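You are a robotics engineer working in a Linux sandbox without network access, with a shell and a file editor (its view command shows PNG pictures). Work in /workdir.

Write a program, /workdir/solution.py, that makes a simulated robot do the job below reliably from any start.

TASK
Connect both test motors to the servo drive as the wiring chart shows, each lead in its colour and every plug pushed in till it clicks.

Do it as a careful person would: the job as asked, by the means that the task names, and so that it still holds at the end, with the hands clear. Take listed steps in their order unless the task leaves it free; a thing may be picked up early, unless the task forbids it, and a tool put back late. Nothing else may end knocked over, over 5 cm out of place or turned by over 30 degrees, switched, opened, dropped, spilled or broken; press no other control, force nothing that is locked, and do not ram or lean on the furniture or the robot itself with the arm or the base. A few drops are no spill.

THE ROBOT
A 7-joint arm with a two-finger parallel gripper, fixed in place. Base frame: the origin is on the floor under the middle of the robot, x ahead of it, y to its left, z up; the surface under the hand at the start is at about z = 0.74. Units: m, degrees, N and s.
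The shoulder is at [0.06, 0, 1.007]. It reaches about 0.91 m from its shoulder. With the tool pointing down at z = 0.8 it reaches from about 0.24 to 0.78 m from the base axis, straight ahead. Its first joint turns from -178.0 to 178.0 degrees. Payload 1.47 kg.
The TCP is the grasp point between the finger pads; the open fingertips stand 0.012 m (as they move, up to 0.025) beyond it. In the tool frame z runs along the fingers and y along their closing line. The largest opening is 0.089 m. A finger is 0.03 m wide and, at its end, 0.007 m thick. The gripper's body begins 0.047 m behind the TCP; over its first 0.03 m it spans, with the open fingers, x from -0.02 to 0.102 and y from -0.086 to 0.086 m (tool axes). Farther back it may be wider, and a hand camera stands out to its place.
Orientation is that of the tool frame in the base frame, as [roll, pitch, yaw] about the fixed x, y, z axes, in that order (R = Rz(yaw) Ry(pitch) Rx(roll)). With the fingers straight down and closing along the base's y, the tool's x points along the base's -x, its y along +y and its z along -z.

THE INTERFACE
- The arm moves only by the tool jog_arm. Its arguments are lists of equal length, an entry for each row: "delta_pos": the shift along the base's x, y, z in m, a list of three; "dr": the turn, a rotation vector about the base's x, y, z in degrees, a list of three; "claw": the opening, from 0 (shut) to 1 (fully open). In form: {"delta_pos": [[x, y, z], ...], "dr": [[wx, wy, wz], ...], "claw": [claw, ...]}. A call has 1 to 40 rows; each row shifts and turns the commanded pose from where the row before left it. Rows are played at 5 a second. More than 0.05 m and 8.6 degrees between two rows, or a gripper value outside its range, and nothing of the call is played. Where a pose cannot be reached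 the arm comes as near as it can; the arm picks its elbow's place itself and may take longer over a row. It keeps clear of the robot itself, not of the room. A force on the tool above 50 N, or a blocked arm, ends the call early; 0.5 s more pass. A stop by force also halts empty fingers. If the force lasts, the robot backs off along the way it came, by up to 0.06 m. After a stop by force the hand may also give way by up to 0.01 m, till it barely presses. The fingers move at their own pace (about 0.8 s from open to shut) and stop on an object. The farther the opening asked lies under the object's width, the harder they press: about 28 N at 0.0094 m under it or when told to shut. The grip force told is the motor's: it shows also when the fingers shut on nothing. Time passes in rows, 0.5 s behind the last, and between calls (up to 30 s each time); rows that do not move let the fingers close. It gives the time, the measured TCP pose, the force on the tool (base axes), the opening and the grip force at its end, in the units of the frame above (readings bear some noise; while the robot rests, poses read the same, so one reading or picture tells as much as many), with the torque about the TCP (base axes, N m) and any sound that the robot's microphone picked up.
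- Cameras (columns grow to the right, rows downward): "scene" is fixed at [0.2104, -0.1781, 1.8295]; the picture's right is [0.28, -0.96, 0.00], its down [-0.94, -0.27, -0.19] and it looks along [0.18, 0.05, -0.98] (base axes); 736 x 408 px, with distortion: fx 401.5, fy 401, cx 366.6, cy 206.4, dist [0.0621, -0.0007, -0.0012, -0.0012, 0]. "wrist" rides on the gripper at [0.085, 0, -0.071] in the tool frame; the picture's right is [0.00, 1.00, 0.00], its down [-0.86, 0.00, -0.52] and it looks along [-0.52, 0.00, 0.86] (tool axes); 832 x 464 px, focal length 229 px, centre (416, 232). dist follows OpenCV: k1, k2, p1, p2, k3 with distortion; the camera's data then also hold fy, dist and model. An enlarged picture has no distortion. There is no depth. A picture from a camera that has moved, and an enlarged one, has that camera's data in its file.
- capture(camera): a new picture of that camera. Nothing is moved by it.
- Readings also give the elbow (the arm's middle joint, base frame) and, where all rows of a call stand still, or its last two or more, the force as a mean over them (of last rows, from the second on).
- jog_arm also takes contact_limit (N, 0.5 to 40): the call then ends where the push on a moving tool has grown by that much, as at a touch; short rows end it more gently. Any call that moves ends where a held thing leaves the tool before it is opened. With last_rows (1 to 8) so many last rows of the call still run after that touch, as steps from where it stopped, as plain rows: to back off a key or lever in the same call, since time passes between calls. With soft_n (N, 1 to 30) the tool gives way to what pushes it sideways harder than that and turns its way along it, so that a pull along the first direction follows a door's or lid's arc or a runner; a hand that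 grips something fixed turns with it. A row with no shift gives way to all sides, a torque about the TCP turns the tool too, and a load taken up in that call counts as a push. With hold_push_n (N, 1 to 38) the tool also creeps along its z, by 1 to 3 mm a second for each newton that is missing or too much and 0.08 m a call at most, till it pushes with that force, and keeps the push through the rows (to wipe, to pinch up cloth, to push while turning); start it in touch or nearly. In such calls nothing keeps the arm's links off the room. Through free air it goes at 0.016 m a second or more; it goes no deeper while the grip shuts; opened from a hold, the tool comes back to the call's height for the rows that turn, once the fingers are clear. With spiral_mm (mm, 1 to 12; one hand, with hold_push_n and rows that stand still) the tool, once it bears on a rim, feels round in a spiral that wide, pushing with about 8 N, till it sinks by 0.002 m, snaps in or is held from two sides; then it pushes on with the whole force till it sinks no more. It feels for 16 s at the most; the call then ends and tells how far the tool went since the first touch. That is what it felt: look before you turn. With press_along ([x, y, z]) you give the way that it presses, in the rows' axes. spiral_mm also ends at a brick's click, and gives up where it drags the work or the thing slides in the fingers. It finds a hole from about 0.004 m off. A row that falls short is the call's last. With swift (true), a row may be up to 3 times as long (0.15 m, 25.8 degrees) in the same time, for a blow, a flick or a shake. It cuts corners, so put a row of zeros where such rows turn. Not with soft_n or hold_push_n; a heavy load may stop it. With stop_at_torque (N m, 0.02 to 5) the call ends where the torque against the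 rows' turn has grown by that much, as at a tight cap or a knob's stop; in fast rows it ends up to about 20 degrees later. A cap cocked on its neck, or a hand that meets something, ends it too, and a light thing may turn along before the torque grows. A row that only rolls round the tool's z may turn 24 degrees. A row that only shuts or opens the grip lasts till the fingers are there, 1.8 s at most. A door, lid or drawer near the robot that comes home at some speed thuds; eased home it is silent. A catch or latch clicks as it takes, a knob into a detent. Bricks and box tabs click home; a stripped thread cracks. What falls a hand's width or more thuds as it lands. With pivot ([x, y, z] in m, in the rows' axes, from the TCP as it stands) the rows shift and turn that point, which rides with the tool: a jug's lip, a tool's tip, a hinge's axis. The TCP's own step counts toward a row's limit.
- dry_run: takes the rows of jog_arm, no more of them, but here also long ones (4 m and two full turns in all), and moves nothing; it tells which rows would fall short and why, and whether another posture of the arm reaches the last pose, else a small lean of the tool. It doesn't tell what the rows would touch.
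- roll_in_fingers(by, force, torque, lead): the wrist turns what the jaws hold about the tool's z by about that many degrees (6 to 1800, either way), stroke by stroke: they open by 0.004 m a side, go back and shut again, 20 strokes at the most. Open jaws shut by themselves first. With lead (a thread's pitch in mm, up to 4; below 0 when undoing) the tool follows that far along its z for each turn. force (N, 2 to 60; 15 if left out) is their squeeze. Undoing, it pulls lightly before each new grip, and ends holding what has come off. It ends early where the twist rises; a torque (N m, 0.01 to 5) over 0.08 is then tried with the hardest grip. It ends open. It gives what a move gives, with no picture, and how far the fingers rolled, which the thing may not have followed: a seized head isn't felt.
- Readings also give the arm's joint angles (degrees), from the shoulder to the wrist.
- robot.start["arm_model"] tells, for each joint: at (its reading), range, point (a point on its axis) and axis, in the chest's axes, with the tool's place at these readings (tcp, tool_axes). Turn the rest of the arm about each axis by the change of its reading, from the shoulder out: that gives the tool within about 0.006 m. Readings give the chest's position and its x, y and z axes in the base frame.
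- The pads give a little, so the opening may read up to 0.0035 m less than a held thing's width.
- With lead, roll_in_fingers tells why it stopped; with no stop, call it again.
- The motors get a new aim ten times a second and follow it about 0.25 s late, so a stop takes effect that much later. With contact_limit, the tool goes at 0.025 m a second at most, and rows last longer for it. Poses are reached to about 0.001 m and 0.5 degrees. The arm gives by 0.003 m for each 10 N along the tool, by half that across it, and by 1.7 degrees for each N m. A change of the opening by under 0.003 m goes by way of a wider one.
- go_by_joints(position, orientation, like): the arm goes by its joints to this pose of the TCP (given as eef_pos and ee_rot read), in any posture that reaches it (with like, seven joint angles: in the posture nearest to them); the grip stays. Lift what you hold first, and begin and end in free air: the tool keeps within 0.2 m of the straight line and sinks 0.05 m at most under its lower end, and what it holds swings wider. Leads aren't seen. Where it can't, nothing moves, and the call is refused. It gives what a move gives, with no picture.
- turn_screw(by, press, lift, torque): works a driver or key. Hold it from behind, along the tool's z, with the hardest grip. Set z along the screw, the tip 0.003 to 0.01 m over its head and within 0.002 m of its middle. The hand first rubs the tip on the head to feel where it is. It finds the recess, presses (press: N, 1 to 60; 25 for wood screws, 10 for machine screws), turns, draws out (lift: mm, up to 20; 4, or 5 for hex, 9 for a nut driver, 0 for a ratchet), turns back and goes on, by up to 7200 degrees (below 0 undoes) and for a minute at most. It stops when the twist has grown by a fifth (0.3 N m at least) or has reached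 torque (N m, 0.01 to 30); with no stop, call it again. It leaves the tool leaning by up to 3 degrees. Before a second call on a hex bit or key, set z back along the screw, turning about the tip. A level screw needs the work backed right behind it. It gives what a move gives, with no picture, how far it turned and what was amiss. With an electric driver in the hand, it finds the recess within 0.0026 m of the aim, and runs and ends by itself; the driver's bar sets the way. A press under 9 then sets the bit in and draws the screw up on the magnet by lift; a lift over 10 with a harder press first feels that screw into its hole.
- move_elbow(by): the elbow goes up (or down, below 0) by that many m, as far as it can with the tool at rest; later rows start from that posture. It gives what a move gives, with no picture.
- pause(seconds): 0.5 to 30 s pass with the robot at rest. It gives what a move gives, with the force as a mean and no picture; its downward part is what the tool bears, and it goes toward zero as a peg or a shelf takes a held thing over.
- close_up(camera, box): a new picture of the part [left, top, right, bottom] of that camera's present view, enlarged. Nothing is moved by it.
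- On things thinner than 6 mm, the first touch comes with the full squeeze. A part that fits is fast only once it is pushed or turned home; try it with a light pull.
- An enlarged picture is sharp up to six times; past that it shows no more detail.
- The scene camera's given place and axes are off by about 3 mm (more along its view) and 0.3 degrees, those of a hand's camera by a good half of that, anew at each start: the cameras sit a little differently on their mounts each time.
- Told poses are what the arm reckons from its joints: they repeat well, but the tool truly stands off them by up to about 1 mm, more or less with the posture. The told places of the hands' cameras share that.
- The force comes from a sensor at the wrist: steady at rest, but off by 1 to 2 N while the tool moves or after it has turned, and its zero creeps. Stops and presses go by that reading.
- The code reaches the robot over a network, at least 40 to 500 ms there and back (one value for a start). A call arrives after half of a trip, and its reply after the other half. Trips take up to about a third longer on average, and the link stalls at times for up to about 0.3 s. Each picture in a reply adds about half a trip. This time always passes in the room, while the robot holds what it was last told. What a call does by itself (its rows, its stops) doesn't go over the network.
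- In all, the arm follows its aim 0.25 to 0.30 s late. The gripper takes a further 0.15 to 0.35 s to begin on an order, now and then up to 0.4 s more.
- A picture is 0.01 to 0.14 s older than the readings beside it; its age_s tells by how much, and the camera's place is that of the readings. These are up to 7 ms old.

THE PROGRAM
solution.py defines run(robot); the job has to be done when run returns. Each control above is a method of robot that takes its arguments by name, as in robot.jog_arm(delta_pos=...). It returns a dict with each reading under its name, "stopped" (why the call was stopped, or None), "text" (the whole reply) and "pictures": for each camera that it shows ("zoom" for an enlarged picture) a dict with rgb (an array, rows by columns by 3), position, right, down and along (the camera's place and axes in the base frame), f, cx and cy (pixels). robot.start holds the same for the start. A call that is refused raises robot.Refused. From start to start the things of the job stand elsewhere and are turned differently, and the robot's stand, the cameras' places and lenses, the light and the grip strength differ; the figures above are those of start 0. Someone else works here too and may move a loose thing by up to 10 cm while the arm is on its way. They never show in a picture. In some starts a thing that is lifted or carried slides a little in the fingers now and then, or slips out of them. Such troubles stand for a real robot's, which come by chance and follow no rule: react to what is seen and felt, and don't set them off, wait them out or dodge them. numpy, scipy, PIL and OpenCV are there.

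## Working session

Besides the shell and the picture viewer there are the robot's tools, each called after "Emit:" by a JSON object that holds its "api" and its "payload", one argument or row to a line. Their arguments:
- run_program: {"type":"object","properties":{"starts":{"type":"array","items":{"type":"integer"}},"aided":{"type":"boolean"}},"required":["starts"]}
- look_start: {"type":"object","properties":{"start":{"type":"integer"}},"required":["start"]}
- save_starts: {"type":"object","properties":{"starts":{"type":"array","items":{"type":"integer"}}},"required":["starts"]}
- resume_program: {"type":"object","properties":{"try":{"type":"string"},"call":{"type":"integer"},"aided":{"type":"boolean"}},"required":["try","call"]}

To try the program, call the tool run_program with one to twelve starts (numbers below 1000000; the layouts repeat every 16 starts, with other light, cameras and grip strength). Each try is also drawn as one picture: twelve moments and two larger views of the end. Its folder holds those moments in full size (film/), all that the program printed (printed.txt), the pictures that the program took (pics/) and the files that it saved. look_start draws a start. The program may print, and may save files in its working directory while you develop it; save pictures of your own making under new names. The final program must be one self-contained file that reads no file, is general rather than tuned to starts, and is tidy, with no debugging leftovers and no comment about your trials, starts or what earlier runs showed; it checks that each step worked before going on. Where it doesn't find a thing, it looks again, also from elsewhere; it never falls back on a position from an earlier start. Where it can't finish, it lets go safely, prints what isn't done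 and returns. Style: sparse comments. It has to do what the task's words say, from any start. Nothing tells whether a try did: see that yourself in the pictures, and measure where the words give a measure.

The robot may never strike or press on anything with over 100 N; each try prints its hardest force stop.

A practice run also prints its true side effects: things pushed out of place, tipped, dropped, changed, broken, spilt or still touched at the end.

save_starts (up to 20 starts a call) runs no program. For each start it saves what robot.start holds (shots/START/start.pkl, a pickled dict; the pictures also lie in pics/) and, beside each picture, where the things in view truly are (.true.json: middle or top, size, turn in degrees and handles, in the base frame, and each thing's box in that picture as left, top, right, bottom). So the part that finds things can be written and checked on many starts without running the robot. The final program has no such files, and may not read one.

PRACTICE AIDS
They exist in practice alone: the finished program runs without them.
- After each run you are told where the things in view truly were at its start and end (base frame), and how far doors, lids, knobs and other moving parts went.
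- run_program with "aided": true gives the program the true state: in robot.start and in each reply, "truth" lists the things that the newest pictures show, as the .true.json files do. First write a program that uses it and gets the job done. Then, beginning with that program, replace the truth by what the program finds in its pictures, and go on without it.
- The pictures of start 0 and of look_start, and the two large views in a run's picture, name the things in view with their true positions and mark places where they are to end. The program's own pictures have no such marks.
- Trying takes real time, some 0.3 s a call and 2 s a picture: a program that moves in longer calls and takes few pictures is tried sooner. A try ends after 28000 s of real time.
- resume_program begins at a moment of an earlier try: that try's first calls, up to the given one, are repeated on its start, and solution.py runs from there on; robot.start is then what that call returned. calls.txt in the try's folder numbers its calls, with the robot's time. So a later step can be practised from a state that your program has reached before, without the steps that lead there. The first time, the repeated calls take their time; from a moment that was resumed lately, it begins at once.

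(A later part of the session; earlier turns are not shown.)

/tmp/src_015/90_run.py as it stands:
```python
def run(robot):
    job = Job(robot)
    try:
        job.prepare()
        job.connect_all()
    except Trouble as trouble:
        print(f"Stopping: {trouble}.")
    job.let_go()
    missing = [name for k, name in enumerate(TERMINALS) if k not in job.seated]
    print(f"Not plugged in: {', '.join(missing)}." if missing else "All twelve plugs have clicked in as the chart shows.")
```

```bash
cd /workdir && cat src/70_job.py src/90_run.py
```

```text
# ---------------------------------------------------------------- the job

def retry(step, variants):
    """Runs step with one variant after the other until it works."""
    for variant in variants[:-1]:
        try:
            return step(variant)
        except Trouble as trouble:
            print(f"Looking again: {trouble}.")
    return step(variants[-1])


@dataclass
class Grip:
    position: np.ndarray
    hand: np.ndarray
    opening: float
    entry: np.ndarray
    entry_opening: float


class Job:
    def __init__(self, robot):
        self.robot, self.arm = robot, Arm(robot)
        self.wiring, self.sockets, self.leads = [], [], []
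        self.seated, self.doubted = {}, set()
        self.attempts, self.tried_holds = defaultdict(list), []

    # ---- getting to know the rig

    def prepare(self):
        arm = self.arm
        guess = bearing_of_leads([View(picture) for picture in self.robot.start["pictures"].values()])
        if guess is None:
            guess = bearing(arm.position - SHOULDER)
        arm.grip(FULL_OPENING)
        arm.rebase(*retry(self.find_rig, [guess + turn for turn in (0, -30, 30, -65, 65)]))
        self.wiring = retry(self.look_at_chart, [(0.0, 2.4), (0.08, 1.9), (-0.08, 1.9), (0.0, 3.0)])
        log('wiring', self.wiring)  # DEV
        try:
            retry(self.calibrate, [(-0.2, 0.0), (-0.22, 0.05), (-0.18, -0.05), (-0.25, 0.1)])
        except Trouble as trouble:
            print(f"Going by the camera's told place: {trouble}.")
        sockets = retry(self.look_at_sockets, [(0.32, 7), (0.38, 10), (0.4, 13)])
        middle = np.mean([sockets[k].mouth for k in DRIVE], 0) * [1, 1, 0]
        heading = sockets[DRIVE[0]].heading
        arm.rebase(middle, heading)
        self.sockets = [Socket((s.mouth - middle) @ frame(heading), s.heading - heading, s.wide) for s in sockets]
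        log('mouths', np.array([s.mouth for s in self.sockets]))  # DEV

    def find_rig(self, guess):
        arm = self.arm
        arm.wind(arm.side, guess, afresh=True)
        arm.move(SHOULDER + 0.38 * frame(guess)[:, 0] + 0.08 * UP, frame(guess, 18))
        _, middle, heading = first = find_front(arm.look(), guess)
        arm.move(middle - 0.16 * frame(heading)[:, 0] + 0.33 * UP, frame(heading, 14))
        return max(first, find_front(arm.look(), heading), key=lambda front: front[0])[1:]

    def look_at_chart(self, variant):
        y, zoom = variant
        self.arm.move([-0.11, y, TABLE + 0.42], frame(0, 30))
        return read_chart(self.arm.look_at([0.2, 0.0, TABLE + 0.14], zoom))

    def calibrate(self, place):
        self.arm.move([*place, CLEAR_Z - 0.03], frame(0))
        self.arm.calibrate()

    def look_at_front(self, y, zoom):
        arm = self.arm
        place = drawn_in([-0.03, y, CLEAR_Z - 0.025], arm.shoulder, 0.69)
        if bearing(place - arm.shoulder) * arm.side < -15:
            arm.wind(-arm.side)
        arm.move(place, frame(0), FULL_OPENING)
        return arm.look_at([0.0, y, TABLE + SOCKET_HEIGHT], zoom)

    def look_at_sockets(self, variant):
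        span, stops = variant
        sockets = map_sockets([self.look_at_front(y, 2.0) for y in self.arm.side * np.linspace(span, -span, stops)])
        for colour, *terminals in self.wiring:
            if any(sockets[k].wide != (colour == "orange") for k in terminals):
                raise Trouble(f"a socket for the {colour} plugs seems to be of another size")
        return sockets

    # ---- looking over the leads

    def plug_wanted_in(self, terminal):
        colour = next(wire[0] for wire in self.wiring if terminal in wire[1:])
        return Plug.seated_in(self.sockets[terminal], colour, terminal)

    def survey(self, y):
        arm = self.arm
        arm.rise(CLEAR_Z - 0.02)
        arm.wind(arm.side if (y - arm.shoulder[1]) * arm.side > -0.1 else -arm.side)
        arm.move(drawn_in([-0.125, y, TABLE + 0.36], arm.shoulder, 0.57), frame(0, -12), FULL_OPENING, step=0.045)
        columns = {min(arm.pixel_of([-0.1, -0.62, TABLE])[0] + 238, 416), max(arm.pixel_of([-0.1, 0.62, TABLE])[0] - 238, 416)}
        return Survey([arm.look((column, 0), 1.75) for column in sorted(columns)])

    def look_over(self, side):
        """Finds all the leads, from further places for as long as a cable is not followed in full."""
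        best = {colour: (np.inf, []) for colour in HUES}
        for y in side * np.array([0.17, 0.03, 0.3, -0.15]):
            survey = self.survey(y)
            if not best["orange"][1]:
                self.doubted |= {k for k in range(len(TERMINALS)) if survey.shows(self.plug_wanted_in(k)) != (k in self.seated)}
            for colour in HUES:
                if best[colour][0] > 0.5:
                    seated = [plug for plug in self.seated.values() if plug.colour == colour]
                    leads = survey.trace(colour, seated, [wire[1:] for wire in self.wiring if wire[0] == colour])
                    doubt = max((lead.doubt * (len(lead.seated) < 2) for lead in leads), default=np.inf)
                    best[colour] = min(best[colour], (doubt, leads), key=lambda found: found[0])
            self.leads = [lead for _, leads in best.values() for lead in leads]
            dev_survey(self, survey)  # DEV
            if all(doubt <= 0.5 for doubt, _ in best.values()):
                break

    def inspect(self, terminals):
        """Looks closely at these sockets. Gives the plugs that stick in one without having clicked home."""
        slack = []
        for first in sorted({k - k % 3 for k in terminals}, reverse=self.arm.side < 0):
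            view = self.look_at_front(self.sockets[first + 1].mouth[1], 3.2)
            for terminal in range(first, first + 3):
                home = self.plug_wanted_in(terminal)
                plug, score = fit_plug([view], lambda v: Plug(home.colour, home.centre + home.axes @ [v[0], v[1], 0],
                                                              home.heading + v[2], 0.0, terminal),
                                       (0.001, 0.001, 2.0), [(-gap, 0, 0) for gap in np.arange(0, 0.011, 0.002)])
                gap = (home.centre - plug.centre) @ home.axes[:, 0]
                log('   inspect', TERMINALS[terminal], gap, score, terminal in self.seated)  # DEV
                if score < 0.3 or gap > 0.0035:
                    self.seated.pop(terminal, None)
                if score >= 0.3 and terminal not in self.seated:
                    slack.append(plug)
        return slack

    # ---- taking a plug

    def wind_for(self, poses):
        """Winds the wrist to the side that leaves it most play at these (place, heading) poses, above all at the first."""
        arm = self.arm

        def merit(side):
            spare = [play(*pose, arm.shoulder, side) for pose in poses]
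            return min(spare) if spare[0] > 5 else spare[0] - 360

        arm.wind(arm.side if merit(arm.side) >= min(15, merit(-arm.side)) else -arm.side)
        if poses[0][1] * arm.side < -50:
            arm.rise(CLEAR_Z + 0.02)
            arm.move(hand=frame(-50 * arm.side))

    def look_down_on(self, place, heading, opening):
        """A close picture from straight above."""
        arm = self.arm
        above, heading = np.r_[place[:2], CLEAR_Z], np.clip(heading, -100, 100)
        tilt = 0.0
        while tilt < 30 and lean_needed(above + 0.085 * frame(heading)[:, 0], arm.shoulder) > tilt:
            tilt += 5.0
        hand = frame(heading, tilt)
        goal = above - (hand @ CAMERA) * [1, 1, 0]
        while lean_needed(goal, arm.shoulder) > 0.6 * tilt:
            goal = goal - 0.005 * frame(bearing(goal - arm.shoulder))[:, 0]
        arm.move(goal, hand, opening)
        return arm.look_at(place, 3.0)

    def hover(self, place, heading):
        """Brings the fingers over the place."""
        arm, above = self.arm, np.r_[place[:2], CARRY_Z + 0.01]
        hand = leaning_hand(above, heading, arm.shoulder)
        arm.move(np.r_[place[:2], CLEAR_Z - 0.01], hand)
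        if not hand_is_clear(above, hand, arm.opening, []):
            above[2] = CLEAR_Z - 0.02
        if not arm.move(above, hand):
            raise Trouble("the hand could not get above it")

    def examine(self, plug, skew):
        """The plug's exact pose, and what lies around it as seen from above."""
        middle = plug.at(GRIP_STATIONS[0])
        top = self.look_down_on(middle, plug.heading + skew, opening_for(plug, skew))
        self.hover(middle, plug.heading + skew)
        starts = [(a, b, 0, 0, 0) for a in (-0.008, -0.004, 0, 0.004, 0.008) for b in (-0.008, -0.004, 0, 0.004, 0.008)]
        exact, score = fit_plug([top, self.arm.look_at(middle, 3.0)],
                                lambda v: Plug(plug.colour, plug.centre + v[:3], plug.heading + v[3], v[4]),
                                (0.002, 0.002, 0.002, 5.0, 4.0), starts)
        dev_truth(self, 'examine', exact, score)  # DEV
        if score < 0.2:
            raise Trouble("it is no longer where it was seen")
        points = [other.outline() for lead in self.leads for other in lead.ends if other is not plug]
        for colour in HUES:
            seen = top.places_of(colour, exact.centre[2])
            if colour == plug.colour:
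                local = (seen - exact.centre) @ frame(exact.heading)
                seen = seen[(np.abs(local[:, 1]) > plug.radius + 0.0025) | (np.abs(local[:, 0]) > 0.045)]
            points.append(seen)
        return exact, np.vstack(points)

    def plan_grip(self, plug, skew, socket, obstacles, ways, least_room):
        """The best of these ways to grip the plug, or None if none leaves the fingers that much room."""
        shoulder, heading, opening, best = self.arm.shoulder, plug.heading + skew, opening_for(plug, skew), (-1.0, None)
        # The plug must be level at the socket, so a pitch that the hand needs there is taken on now.
        pitch = max(pitch_of(leaning_hand(place + 0.02 * UP, way, shoulder)) for place, way in
                    ((plug.centre, heading), (socket.mouth - [0.016, 0, 0], socket.heading)))
        for rank, (station, entry, share) in enumerate(ways):
            if entry > station and crossing(plug, obstacles, station - 0.008, entry) is not None:
                continue  # that would draw a cable away from the rig, and perhaps its plug out
            middle, run_up = plug.at(station + 0.0003 * pitch), (entry - station) * frame(plug.heading)[:, 0]
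            hand = leaning_hand(middle + 0.02 * UP, heading, shoulder, pitch)
            lowest = TABLE + 0.0008 + FINGERTIP * hand[2, 2] + np.abs(hand[2, :2]) @ [0.015, opening / 2 + 0.007]
            position = middle + max(FINGERTIP - 0.007, (lowest - middle[2]) / hand[2, 2]) * hand[:, 2]
            room = room_for_fingers(middle + run_up, heading, share * opening, obstacles)
            clear = all(hand_is_clear(place, hand, opening, self.seated.values()) for place in (position, position + run_up))
            log('   room', entry, room, clear, hand[2])  # DEV
            worth = min(room, 0.003) - 0.00015 * rank
            if clear and room >= least_room and worth > best[0] and abs(hand[2, 1]) < 0.09:
                best = (worth, Grip(position, hand, opening, position + run_up, share * opening))
        return best[1]

    def pick(self, plug, grip):
        """Grips the plug, sliding along it first if that is needed to ease its neighbours aside. Gives its pose in the hand."""
        arm = self.arm
        arm.move(np.r_[grip.entry[:2], arm.aim[2]], grip.hand, grip.entry_opening)
        arm.move(grip.entry, step=0.005, limit=6.0, free=False)
        if arm.position[2] - grip.entry[2] > plug.radius - 0.002:
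            raise Trouble("the fingers met something on their way down")
        if grip.entry_opening < grip.opening:
            arm.grip(grip.opening)
        if not np.allclose(grip.entry, grip.position):
            log('   slide', (grip.entry - grip.position) @ plug.axes[:, 0])  # DEV
            arm.move(np.r_[grip.position[:2], arm.aim[2]], step=0.003, limit=5.0, free=False)
            if np.linalg.norm((arm.position - grip.position)[:2]) > 0.012:
                raise Trouble("the fingers could not get alongside it")
        arm.grip(0.0)
        if abs(arm.width + 0.0005 - 2 * plug.radius) > 0.002:
            raise Trouble(f"the fingers closed to {arm.width * 1000:.1f} mm")
        held = plug.moved(arm.hand.T, -arm.hand.T @ arm.position)
        return Plug(plug.colour, held.centre * [1, 0, 1], 0.0, held.rise)

    def check_grip(self, plug):
        if self.arm.width < 2 * plug.radius - 0.004:
            raise Trouble("it slipped out of the fingers")

    def lift(self, plug, grip, obstacles):
        """Lifts a gripped plug, having first drawn its nose out from under whatever lies across it."""
        arm, ahead = self.arm, frame(plug.heading)[:, 0]
        station = crossing(plug, obstacles, (grip.entry - plug.centre) @ ahead, PIN_TIP + 0.008)
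        if station is not None:
            log('   back out', station)  # DEV
            arm.move(arm.aim + 0.002 * UP, free=False)
            arm.move(arm.aim - (PIN_TIP + 0.015 - max(station, 0.0)) * ahead, step=0.005, limit=5.0, free=False)
        arm.move(np.r_[arm.aim[:2], CARRY_Z], step=0.005, limit=7.0)
        self.check_grip(plug)

    def let_go(self):
        """Opens the fingers, low over the bench if they hold something, and rises."""
        arm = self.arm
        if arm.opening == 0.0 and arm.width > 0.002:
            arm.move(np.r_[min(arm.aim[0], -0.06), arm.aim[1], TABLE + FINGERTIP + 0.003],
                     step=0.005, limit=6.0, free=False)
        if arm.opening == 0.0:
            arm.grip(arm.width + 0.01)
        # A bent cable sticks between fingers that stand close, so they open as far as they may on the way up.
        for opening, z in ((0.03, CARRY_Z - 0.03), (0.05, CARRY_Z + 0.01), (FULL_OPENING, TABLE + 0.23)):
            if opening > arm.opening and hand_is_clear(arm.aim, arm.aim_hand, opening, self.seated.values()):
                arm.grip(opening)
            self.withdraw(z)

    def withdraw(self, z):
        """Rises, and gives way to a cable that has caught on a finger until it drops off."""
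        arm = self.arm
        for _ in range(6):
            if arm.aim[2] > z - 0.002 or arm.move(np.r_[arm.aim[:2], z], step=0.005, limit=3.5) or arm.fell_short:
                return
            log('   snag', arm.force)  # DEV
            way = unit(arm.force * [1, 1, 0] + [0.5, 0, 0])
            for shift in (0.025 * way - 0.015 * UP, 0.025 * way, 0.025 * way * [0, 1, 0]):
                goal = np.maximum(arm.aim + shift, [-1, -1, TABLE + FINGERTIP + 0.02])
                if hand_is_clear(goal, arm.aim_hand, arm.opening, self.seated.values()):
                    arm.move(goal, step=0.01, free=False)
                    break

    def lay_down(self, lead, end, held):
        """Puts the plug on a free place, pointing at the rig as nearly as its cable and the wrist allow."""
        arm = self.arm
        rests = plan_rest(lead, end, self.leads, arm.position, arm.shoulder, arm.side)
        arm.rise(CARRY_Z)
        for rest, share in itertools.product(rests[:8], (0.7, 1.0)):
            hand = frame(share * rest.heading, np.clip(-held.rise, -5, 15))
            above = np.r_[(rest.centre - hand @ held.centre)[:2], CARRY_Z]
            if arm.can_follow([(above, hand), (above - 0.06 * UP, hand)]):
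                log('   rest', rest.centre, rest.heading, share)  # DEV
                arm.move(above, hand, step=0.01, limit=10.0)
                break
        self.let_go()

    def pull_free(self, lead, end):
        """Draws a buried or hemmed-in plug into the open by its cable."""
        arm, colour = self.arm, lead.ends[end].colour
        place, heading, shift, turn = plan_pull(lead, end, self.leads, arm.shoulder, self.tried_holds)
        self.tried_holds.append(place)
        arm.rise(CLEAR_Z)
        self.wind_for([(place, heading), (place + shift, heading + turn)])
        top = self.look_down_on(place, heading, PINCH_OPENING)
        local = (top.places_of(colour, place[2]) - place) @ frame(heading)
        local = local[(np.abs(local[:, 0]) < 0.016) & (np.abs(local[:, 1]) < 0.016)]
        if len(local) < 60:
            raise Trouble("its cable is no longer where it was seen")
        slope, offset = np.polyfit(local[:, 0], local[:, 1], 1)
        place, heading = place + offset * frame(heading)[:, 1], heading + np.degrees(np.arctan(slope))
        foreign = np.vstack([top.places_of(other, place[2]) for other in HUES if other != colour])
        log('   pinch', offset, slope, room_for_fingers(place, heading, PINCH_OPENING, foreign))  # DEV
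        if room_for_fingers(place, heading, PINCH_OPENING, foreign) < -0.004:
            raise Trouble("another cable lies too close to its own")
        self.hover(place, heading)
        arm.move(np.r_[place[:2], TABLE + FINGERTIP + 0.0005], step=0.005, limit=6.0, free=False)
        arm.grip(0.0)
        if not 0.002 < arm.width < 0.012:
            raise Trouble(f"the fingers closed to {arm.width * 1000:.1f} mm on its cable")
        arm.move(arm.aim + 0.006 * UP, step=0.005, free=False)
        arm.move(arm.aim + shift, frame(turn) @ arm.aim_hand, step=0.005, limit=5.0, free=False)
        self.let_go()

    # ---- plugging in

    def pose_at(self, socket, held, gap):
        """The hand's pose that holds the pin's tip this far in front of the socket."""
        hand = leaning_hand(socket.mouth + [-0.016, 0, 0.02], socket.heading, self.arm.shoulder, -held.rise)
        return socket.mouth - gap * frame(socket.heading)[:, 0] - hand @ held.at(PIN_TIP), hand

    def look_in_hand(self, held):
        """The plug's pose between the fingers as it is now."""
        arm = self.arm
        self.check_grip(held)
        view = arm.look((416, 295), 3.4)
        position, hand = arm.position, arm.hand

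        def pose_of(v):
            centre = held.centre + v[0] * np.cross(SIGHT, [0, 1, 0]) + v[1] * SIGHT + [0, v[3], 0]
            return Plug(held.colour, centre, 0.0, held.rise + v[2]).moved(hand, position)

        starts = [(a, 0, tilt, 0) for a in np.arange(-0.01, 0.0101, 0.002) for tilt in (-20, -10, 0, 10, 20)]
        plug, score = fit_plug([view], pose_of, (0.001, 0.002, 3.0, 0.0005), starts, np.array([0, 0.025, 0.002, 0]),
                               arm.width - 0.0005)
        dev_truth(self, 'inhand', plug, score)  # DEV
        log('   held moved', (plug.moved(hand.T, -hand.T @ position).centre - held.centre), held.rise, plug.moved(hand.T, -hand.T @ position).rise)  # DEV
        if score < 0.5:
            raise Trouble("it does not lie properly between the fingers")
        return plug.moved(hand.T, -hand.T @ position)

    def push_home(self, socket, held):
        """Pushes the pin in. Gives whether it clicked, and how deep it seems to have gone."""
        arm, inward = self.arm, frame(socket.heading)[:, 0]
        position, hand = self.pose_at(socket, held, 0.004)
        arm.move(position, hand, step=0.005)
        self.heed_sounds()
        arm.move(position + 0.022 * inward, step=0.002, limit=18.0, free=False)
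        depth = (arm.position + arm.hand @ held.at(PIN_TIP) - socket.mouth) @ inward
        if depth > 0.004 and not arm.heard("snap", "click"):
            arm.move(arm.aim + 0.015 * inward, step=0.001, limit=28.0, free=False)
        log('   depth', depth, arm.force, arm.sounds)  # DEV
        return depth > 0.004 and arm.heard("snap", "click"), depth

    def insert(self, terminal, held):
        """Plugs in what the hand holds in front of the socket, and lets go of it."""
        arm, socket, felt = self.arm, self.sockets[terminal], None
        for nudge in (0.0, 0.0, 0.002, -0.002):
            held = self.look_in_hand(held)
            if felt is not None:
                # The picture leaves the distance along the line of sight open; the touch on the housing tells it.
                held.centre = held.centre + SIGHT * np.clip((felt - held.at(PIN_TIP)[0]) / SIGHT[0], -0.007, 0.007)
            if abs(held.rise) > 28 or not hand_is_clear(*self.pose_at(socket, held, BODY_FRONT - PIN_TIP), arm.width, []):
                raise Trouble("it has shifted too far in the fingers")
            clicked, depth = self.push_home(Socket(socket.mouth + nudge * UP, socket.heading, socket.wide), held)
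            if clicked:
                self.seated[terminal] = self.plug_wanted_in(terminal)
                arm.move(arm.position + 0.0005 * frame(socket.heading)[:, 0], free=False)
                arm.grip(2 * held.radius + 0.01)
                arm.move(arm.aim + [-0.003, 0, 0.07], step=0.02)
                return
            felt = held.at(PIN_TIP)[0] - depth if depth < 0.004 else None
            arm.move(*self.pose_at(socket, held, 0.012), step=0.005)
        raise Trouble("it did not go in as it was held")

    def carry(self, socket, held):
        arm = self.arm
        position, hand = self.pose_at(socket, held, 0.012)
        above = np.r_[position[:2], CARRY_Z]
        if not arm.can_follow([(above, hand), (position, hand), self.pose_at(socket, held, -0.015)]):
            raise Trouble("the wrist cannot turn it to the socket in one go")
        if not (arm.move(above, hand, step=0.01, limit=10.0) and arm.move(position, step=0.005, limit=10.0)):
            raise Trouble("it was held back on the way to the socket")

    def work_on(self, lead, end):
        plug, socket, attempts = lead.ends[end], self.sockets[lead.goals[end]], self.attempts[lead.goals[end]]
        skew = skew_for(plug, socket, in_the_way(lead, end, self.leads), self.arm.shoulder)
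        log('   skew', skew)  # DEV
        self.wind_for([(plug.centre, plug.heading + skew), (socket.mouth - [0.03, 0, 0], socket.heading)])
        try:
            plug, obstacles = self.examine(plug, skew)
            ways = DIRECT_WAYS if attempts[-1:] == ["grip"] else DIRECT_WAYS + SLIDING_WAYS
            grip = self.plan_grip(plug, skew, socket, obstacles, ways, -0.007 if attempts[-2:] == ["pull"] * 2 else 0.0005)
        except Trouble:
            attempts.append("look")
            if attempts[-2:] != ["look"] * 2:
                raise
            grip = None
        if grip is None or attempts[-3:] == ["grip"] * 3:
            attempts.append("pull")
            self.pull_free(lead, end)
            return
        attempts.append("grip")
        held = self.pick(plug, grip)
        try:
            self.lift(plug, grip, obstacles)
            self.carry(socket, held)
            self.insert(lead.goals[end], held)
        except Trouble:
            if self.arm.width > 0.002:
                self.lay_down(lead, end, held)
            raise

    def seat_again(self, plug):
        """Takes a plug that sticks loosely in its socket, draws it back and pushes it home."""
        socket = self.sockets[plug.terminal]
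        self.wind_for([(plug.centre, socket.heading)])
        position, hand, opening = plug.at(GRIP_STATIONS[0]) + 0.018 * UP, frame(socket.heading), opening_for(plug)
        self.arm.move(np.r_[position[:2], CLEAR_Z - 0.025], hand, opening)
        held = self.pick(plug, Grip(position, hand, opening, position, opening))
        self.arm.move(*self.pose_at(socket, held, 0.012), step=0.003)
        self.insert(plug.terminal, held)

    def heed_sounds(self):
        if self.arm.heard("pop"):
            self.doubted |= set(self.seated)
        self.arm.sounds = ""

    def next_step(self, side):
        """The terminal to attend to and what to do there; None if all twelve were seen to be home."""
        for attempt in range(3):
            self.heed_sounds()
            if len(self.seated) < len(TERMINALS):
                self.look_over(side)
            else:
                self.doubted |= set(self.seated)
            count = len(self.seated)
            slack, self.doubted = self.inspect(self.doubted), set()
            if slack:
                return slack[0].terminal, lambda: self.seat_again(slack[0])
            if len(self.seated) == len(TERMINALS):
                return None
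            if len(self.seated) == count and any(plug.terminal is None for lead in self.leads for plug in lead.ends):
                lead, end = choose_plug(self.leads, self.sockets, self.arm.shoulder, side, self.attempts)
                if lead.ends[end].centre[1] * side > -0.12 or attempt:
                    log('WORK', lead.ends[end].colour, TERMINALS[lead.goals[end]], lead.ends[end].centre, lead.ends[end].heading)  # DEV
                    return lead.goals[end], lambda: self.work_on(lead, end)
            side = -side
        raise Trouble("the remaining plugs are nowhere to be seen")

    def connect_all(self):
        for _ in range(60):
            step = retry(self.next_step, [self.arm.side, -self.arm.side])
            if step is None:
                return
            terminal, action = step
            try:
                action()
            except (Trouble, self.robot.Refused) as trouble:
                print(f"The plug for {TERMINALS[terminal]}: {trouble}.")
                log('TROUBLE', trouble)  # DEV
                self.let_go()


def run(robot):
    job = Job(robot)
    try:
        job.prepare()
        job.connect_all()
    except (Trouble, robot.Refused) as trouble:
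        print(f"Stopping: {trouble}.")
    job.let_go()
    missing = [name for k, name in enumerate(TERMINALS) if k not in job.seated]
    print(f"Not plugged in: {', '.join(missing)}." if missing else "All twelve plugs have clicked in as the chart shows.")
```

```bash
cd /workdir && cat src/40_plug.py src/50_survey.py
```

```text
# ---------------------------------------------------------------- plugs

CIRCLE = np.array([[0.0, np.cos(a), np.sin(a)] for a in np.linspace(0, 2 * np.pi, 32, endpoint=False)])


@dataclass(eq=False)
class Plug:
    colour: str
    centre: np.ndarray
    heading: float
    rise: float = 0.0
    terminal: int | None = None

    @classmethod
    def seated_in(cls, socket, colour, terminal=None):
        return cls(colour, socket.mouth - BODY_FRONT * frame(socket.heading)[:, 0], socket.heading, 0.0, terminal)

    @property
    def axes(self):
        return frame(self.heading, self.rise)

    @property
    def radius(self):
        return BODY_RADIUS[self.colour]

    def at(self, station):
        return self.centre + np.multiply.outer(station, self.axes[:, 0])

    def moved(self, turn, shift):
        axis = turn @ self.axes[:, 0]
        return Plug(self.colour, turn @ self.centre + shift, bearing(axis), np.degrees(np.arcsin(axis[2])))

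    def outline(self):
        """Points along its flanks and its axis."""
        body = self.at(np.linspace(BODY_REAR, BODY_FRONT, 8))
        flank = self.radius * self.axes[:, 1]
        return np.vstack([body + flank, body - flank, self.at(np.linspace(BOOT_END, PIN_TIP, 12))])

    def parts(self):
        """Its convex parts, each as what it looks like and the (station, radius) of its circles."""
        r, cable = self.radius + 0.0005, CABLE_RADIUS[self.colour]
        return (("colour", ((BOOT_END - 0.005, cable), (BOOT_END, cable))),
                ("black", ((BOOT_END, cable + 0.0007), (BODY_REAR, r - 0.003))),
                ("colour", ((BODY_REAR, r - 0.0018), (BODY_REAR + 0.002, r), (COLLAR, r))),
                ("metal", ((COLLAR, r), (BODY_FRONT - 0.001, r))),
                ("metal", ((BODY_FRONT, 0.47 * r), (PIN_TIP, 0.47 * r))))


class Evidence:
    """How well a plug's pose explains the part of a picture around a first guess."""
    INK = {"colour": (255, 0, 0), "black": (0, 255, 0), "metal": (0, 0, 0)}

    def __init__(self, view, guess, gap):
        self.view, self.gap = view, gap
        box = view.project(np.vstack([guess.at(s) + 0.02 * CIRCLE @ guess.axes.T for s in (-0.045, 0.035)]))
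        self.corner = np.clip(box.min(0), 0, [830, 462]).astype(int)
        end = np.maximum(box.max(0).astype(int), self.corner + 2)
        crop = np.s_[self.corner[1]:end[1], self.corner[0]:end[0]]
        tint = view.colours[guess.colour][crop]
        edge = np.maximum(0.55 * cv2.dilate(tint, np.ones((5, 5), np.uint8)), 0.22)
        own = np.clip(2.5 * (tint / edge - 1), -1, 1)
        hidden = np.max([s[crop] for name, s in view.colours.items() if name != guess.colour], 0) > 0.4
        black = np.minimum(1.4 * view.dark[crop] - 0.7, -own)
        self.weights = np.dstack([own, black, 0 * own]) * ~hidden[..., None] / np.float32(255)
        self.area = max(float(self.draw(guess).sum()) / 255, 50.0)

    def draw(self, plug):
        canvas = np.zeros(self.weights.shape, np.uint8)
        axes = plug.axes
        eye = (self.view.position - plug.centre) @ axes[:, 0]
        for look, circles in sorted(plug.parts(), key=lambda part: -max(part[1][0][0] - eye, eye - part[1][-1][0])):
            points = np.vstack([radius * CIRCLE + [station, 0, 0] for station, radius in circles])
            points[:, 1] = points[:, 1].clip(-self.gap / 2, self.gap / 2)
            pixels = self.view.project(plug.centre + points @ axes.T) - self.corner
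            outward = pixels - pixels.mean(0)
            pixels -= 0.6 * np.clip(outward / (0.3 * np.abs(outward).max(0)), -1, 1)  # OpenCV draws that much wider
            cv2.fillConvexPoly(canvas, cv2.convexHull(np.int32(pixels * 64)), self.INK[look], cv2.LINE_AA, 6)
        return canvas

    def score(self, plug):
        return float(np.vdot(self.weights, self.draw(plug).astype(np.float32))) / self.area


def fit_plug(views, pose_of, steps, starts, stiffness=0.0, gap=FULL_OPENING):
    """The plug pose_of(values) that fits the pictures best, and how well: near 1 if it is plainly there.

    stiffness holds the values back, and gap is how much of the plug's width shows between the fingers.
    """
    steps = np.asarray(steps, float)
    evidence = [Evidence(view, pose_of(0 * steps), gap) for view in views]

    def misfit(x):
        plug = pose_of(x * steps)
        return np.sum(stiffness * np.abs(x)) - np.mean([e.score(plug) for e in evidence])

    x = min((np.asarray(start) / steps for start in starts), key=misfit)
    for size in (1.0, -0.4):
        simplex = np.vstack([x, x + size * np.eye(len(x))])
        x = optimize.minimize(misfit, x, method="Nelder-Mead",
                              options={"initial_simplex": simplex, "xatol": 0.02, "fatol": 2e-4, "maxfev": 300}).x
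    return pose_of(x * steps), min(e.score(pose_of(x * steps)) for e in evidence)


# ---------------------------------------------------------------- the leads on the bench

def lattice(stations, offsets):
    return np.array(list(itertools.product(stations, offsets)))


def length_of(path):
    return float(np.linalg.norm(np.diff(path, axis=0), axis=1).sum())


def resample(path, spacing):
    run = np.r_[0, np.cumsum(np.linalg.norm(np.diff(path, axis=0), axis=1))]
    stations = np.linspace(0, run[-1], max(round(run[-1] / spacing), 3) + 1)
    return np.column_stack([np.interp(stations, run, column) for column in path.T])


def draped(path, ends):
    """Heights along a cable, which comes down from each seated plug to the bench."""
    run = np.arange(len(path)) * LINK
    lift = np.zeros(len(path))
    for plug, distance in zip(ends, (run, run[::-1])):
        if plug.terminal is not None:
            lift = np.maximum(lift, np.cos(np.minimum(distance / 0.15, 1) * np.pi / 2) ** 2)
    return TABLE + 0.003 + lift * (SOCKET_HEIGHT - 0.003)


def smooth_routes(cost, allowed, starts, headings):
    """Like routes, for ways that leave each start at its heading and bend no tighter than a cable does."""
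    angles = np.arange(16) * np.pi / 8
    strides = np.round(3 * np.c_[np.cos(angles), np.sin(angles)]).astype(int)
    pixels = np.argwhere(allowed[3:-3, 3:-3])[:, ::-1] + 3
    index = np.full(cost.shape[::-1], -1)
    index[tuple(pixels.T)] = np.arange(len(pixels))
    edges = []
    for way, stride in enumerate(strides):
        ahead = index[tuple((pixels + stride).T)]
        here = np.flatnonzero(ahead >= 0)
        toll = np.hypot(*stride) * sample(cost, pixels[here, None] + np.outer((1 / 6, 1 / 2, 5 / 6), stride)).mean(1)
        edges += [(toll + 1.5 * abs(bend), 16 * here + (way + bend) % 16, 16 * ahead[here] + way) for bend in (-1, 0, 1)]
    toll, first, second = map(np.concatenate, zip(*edges))
    graph = sparse.csr_matrix((toll, (first, second)), shape=(16 * len(pixels),) * 2)

    def nodes(i, turn):
        nearest = np.argsort(np.linalg.norm(pixels - starts[i], axis=1))[:7]
        return (16 * nearest[:, None] + (round((headings[i] + turn) / 22.5) + np.arange(-1, 2)) % 16).ravel()

    found, arrivals = {}, [nodes(j, 180) for j in range(len(starts))]
    for i in range(len(starts) - 1):
        distance, before, _ = dijkstra(graph, indices=nodes(i, 0), return_predecessors=True, min_only=True)
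        for j in range(i + 1, len(starts)):
            way = [arrivals[j][distance[arrivals[j]].argmin()]]
            while before[way[-1]] >= 0:
                way.append(before[way[-1]])
            inner = pixels[np.array(way[-2:0:-1], int) // 16]
            found[i, j] = (min(distance[way[0]], 2000.0), np.vstack([starts[i], inner, starts[j]]))
    return found


@dataclass(eq=False)
class Lead:
    ends: list
    path: np.ndarray
    goals: tuple = ()
    doubt: float = 0.0
    on_top: np.ndarray = ()  # the points of the path at which nothing was seen to lie on it

    @property
    def seated(self):
        return [plug for plug in self.ends if plug.terminal is not None]

    def path_from(self, end):
        return self.path[::-1] if end else self.path

    def joints(self, end):
        """The lead as a chain on the bench: each plug is one link, and the cable between them JOINTS - 1."""
        path = self.path_from(end)[:, :2]
        return np.vstack([self.ends[end].at(COLLAR)[:2], resample(path, length_of(path) / (JOINTS - 1)),
                          self.ends[1 - end].at(COLLAR)[:2]])

    def points(self):
        return np.vstack([self.path] + [plug.outline() for plug in self.ends])


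class Survey:
    """The bench from above, out of pictures that were all taken from one place."""

    def __init__(self, views):
        self.eye = views[0].position
        self.views = views  # DEV
        self.sheet = Sheet.spanning([0, 0, TABLE + 0.007], *np.eye(3)[:2], (-0.48, 0.03), (-0.66, 0.66), 0.0015)
        self.colours = {name: np.max([v.flatten(v.colours[name], self.sheet) for v in views], 0) for name in HUES}
        self.dark = np.max([v.flatten(v.dark, self.sheet) for v in views], 0)

    def slid_to(self, places, z):
        """Places moved along their lines of sight to another height."""
        rays = np.asarray(places) - self.eye
        return self.eye + rays * np.expand_dims((z - self.eye[2]) / rays[..., 2], -1)

    def pixel(self, places):
        return self.sheet.pixel(self.slid_to(places, self.sheet.corner[2]))

    def others(self, colour):
        return np.max([s for name, s in self.colours.items() if name != colour], 0)

    def shows(self, plug):
        return sample(self.colours[plug.colour], self.pixel(plug.at(np.linspace(-0.012, 0.004, 5)))).max() > 0.4

    def loose_plugs(self, colour, seated):
        """The likeliest plugs of a colour apart from the seated ones, best first, each with its score."""
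        own = np.clip(self.colours[colour] / 0.7, 0, 1)
        other = cv2.dilate(np.clip((self.others(colour) - 0.15) / 0.4, 0, 1), np.ones((2, 2), np.uint8)) * (1 - own)
        thick = (cv2.GaussianBlur(own, (0, 0), 2.2) > 0.5 - 0.6 * cv2.GaussianBlur(other, (0, 0), 2.2).clip(0, 0.6))
        thick = thick.astype(np.uint8)
        for plug in seated:
            a, b = self.pixel(plug.at(np.array([BOOT_END, BODY_FRONT]))).round().astype(int).tolist()
            cv2.line(thick, a, b, 0, 13)
        centres = np.argwhere(thick)[:, ::-1]
        if not len(centres):
            return []
        r, body = BODY_RADIUS[colour], np.linspace(-0.013, 0.006, 6)
        flesh, flanks = lattice(body, np.linspace(-1, 1, 5) * (r - 0.0015)), lattice(body, (-r - 0.004, r + 0.004))
        boot, nose = lattice((-0.025, -0.022, -0.019), (-0.001, 0.001)), lattice((0.013, 0.021, 0.025), (-0.002, 0.002))
        tail = lattice((-0.036, -0.032), (0.0,))
        best, headings = np.zeros((2, *own.shape), np.float32), np.zeros((2, *own.shape))
        for heading in range(-90, 270, 6):
            turn, back = frame(heading)[:2, :2] / self.sheet.pitch, int(heading >= 90)

            def share(image, points):
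                pixels = centres[:, None] + points @ turn.T
                return sample(image, pixels).mean(1) / (1 - 0.7 * sample(other, pixels).mean(1))

            score = (share(own, flesh) - 0.7 * share(own, flanks) + 0.5 * share(self.dark, boot)
                     - 0.25 * share(own, boot) - 0.5 * share(own, nose) + 0.2 * share(own, tail))
            better = score > best[back, centres[:, 1], centres[:, 0]]
            best[back, centres[better, 1], centres[better, 0]] = score[better]
            headings[back, centres[better, 1], centres[better, 0]] = wrap(heading)
        plugs = []
        for back in (0, 1):
            for pixel, score in itertools.islice(peaks(best[back], 0.012 / self.sheet.pitch, 0.35), 12):
                centre = np.r_[self.sheet.place(pixel)[:2], TABLE + r]
                plugs.append((Plug(colour, centre, headings[back, pixel[1], pixel[0]]), score))
        return sorted(plugs, key=lambda found: -found[1])[:18]

    def trace(self, colour, seated, connections):
        """The leads of a colour, one for each connection: the plugs that cables of the right length join."""
        found = [(plug, 1.5) for plug in seated]
        if len(seated) < 2 * len(connections):
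            found += self.loose_plugs(colour, seated)
        if len(found) < 2 * len(connections):
            return ()
        plugs, scores = zip(*found)
        own, other = (cv2.dilate(m, np.ones((2, 2), np.uint8))[::2, ::2] for m in (self.colours[colour], self.others(colour)))
        cost = np.where(own > 0.4, 2.0 - own, np.where((other > 0.4) | (self.dark[::2, ::2] > 0.7), 8.0, 24.0))
        allowed = (ndimage.distance_transform_edt(own <= 0.4) < 8) | (other > 0.15)
        ways = smooth_routes(cost.astype(np.float32), allowed, self.pixel([plug.at(BOOT_END) for plug in plugs]) / 2,
                             [plug.heading + 180 for plug in plugs])
        uncovered = self.colours[colour] - self.others(colour)

        def lead_for(pair, connection):
            ends = [plugs[i] for i in pair]
            path = resample(self.sheet.place(2.0 * ways[pair][1]), LINK)
            path[1:-1] = ndimage.gaussian_filter1d(path, 1.0, axis=0, mode="nearest")[1:-1]
            unseen = max(ways[pair][0] * self.sheet.pitch - 0.9 * length_of(path), 0.0)
            path = resample(self.slid_to(path, draped(path, ends)), LINK)
            goals = connection if ends[0].centre[1] > ends[1].centre[1] else connection[::-1]
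            if any(plug.terminal not in (None, goal) for plug, goal in zip(ends, goals)):
                goals = goals[::-1]
            misfit = np.interp(abs(length_of(path) - CABLE_LENGTH), (0.015, 0.07, 0.37), (0.0, 0.22, 0.9))
            return Lead(ends, path, goals, unseen + misfit + 0.7 * sum(1.5 - scores[i] for i in pair),
                        path[sample(uncovered, self.pixel(path)) > -0.1])

        def apart(ends):
            return pdist([plug.at(-0.003) for plug in ends]).min() > 0.011

        options = []
        for connection in connections:
            wanted = {plug.terminal for plug in seated} & set(connection)
            leads = [lead_for(pair, connection) for pair in ways if {plugs[i].terminal for i in pair} - {None} == wanted]
            options.append(sorted(leads, key=lambda lead: lead.doubt)[:50])

        def misgiving(leads):
            far = sum(plug.centre[1] * np.sign(sum(lead.goals) - 11) for lead in leads for plug in lead.ends)
            return sum(lead.doubt for lead in leads) + 0.05 * far

        return next((leads for leads in sorted(itertools.product(*options), key=misgiving)
                     if apart([plug for lead in leads for plug in lead.ends])), ())
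```

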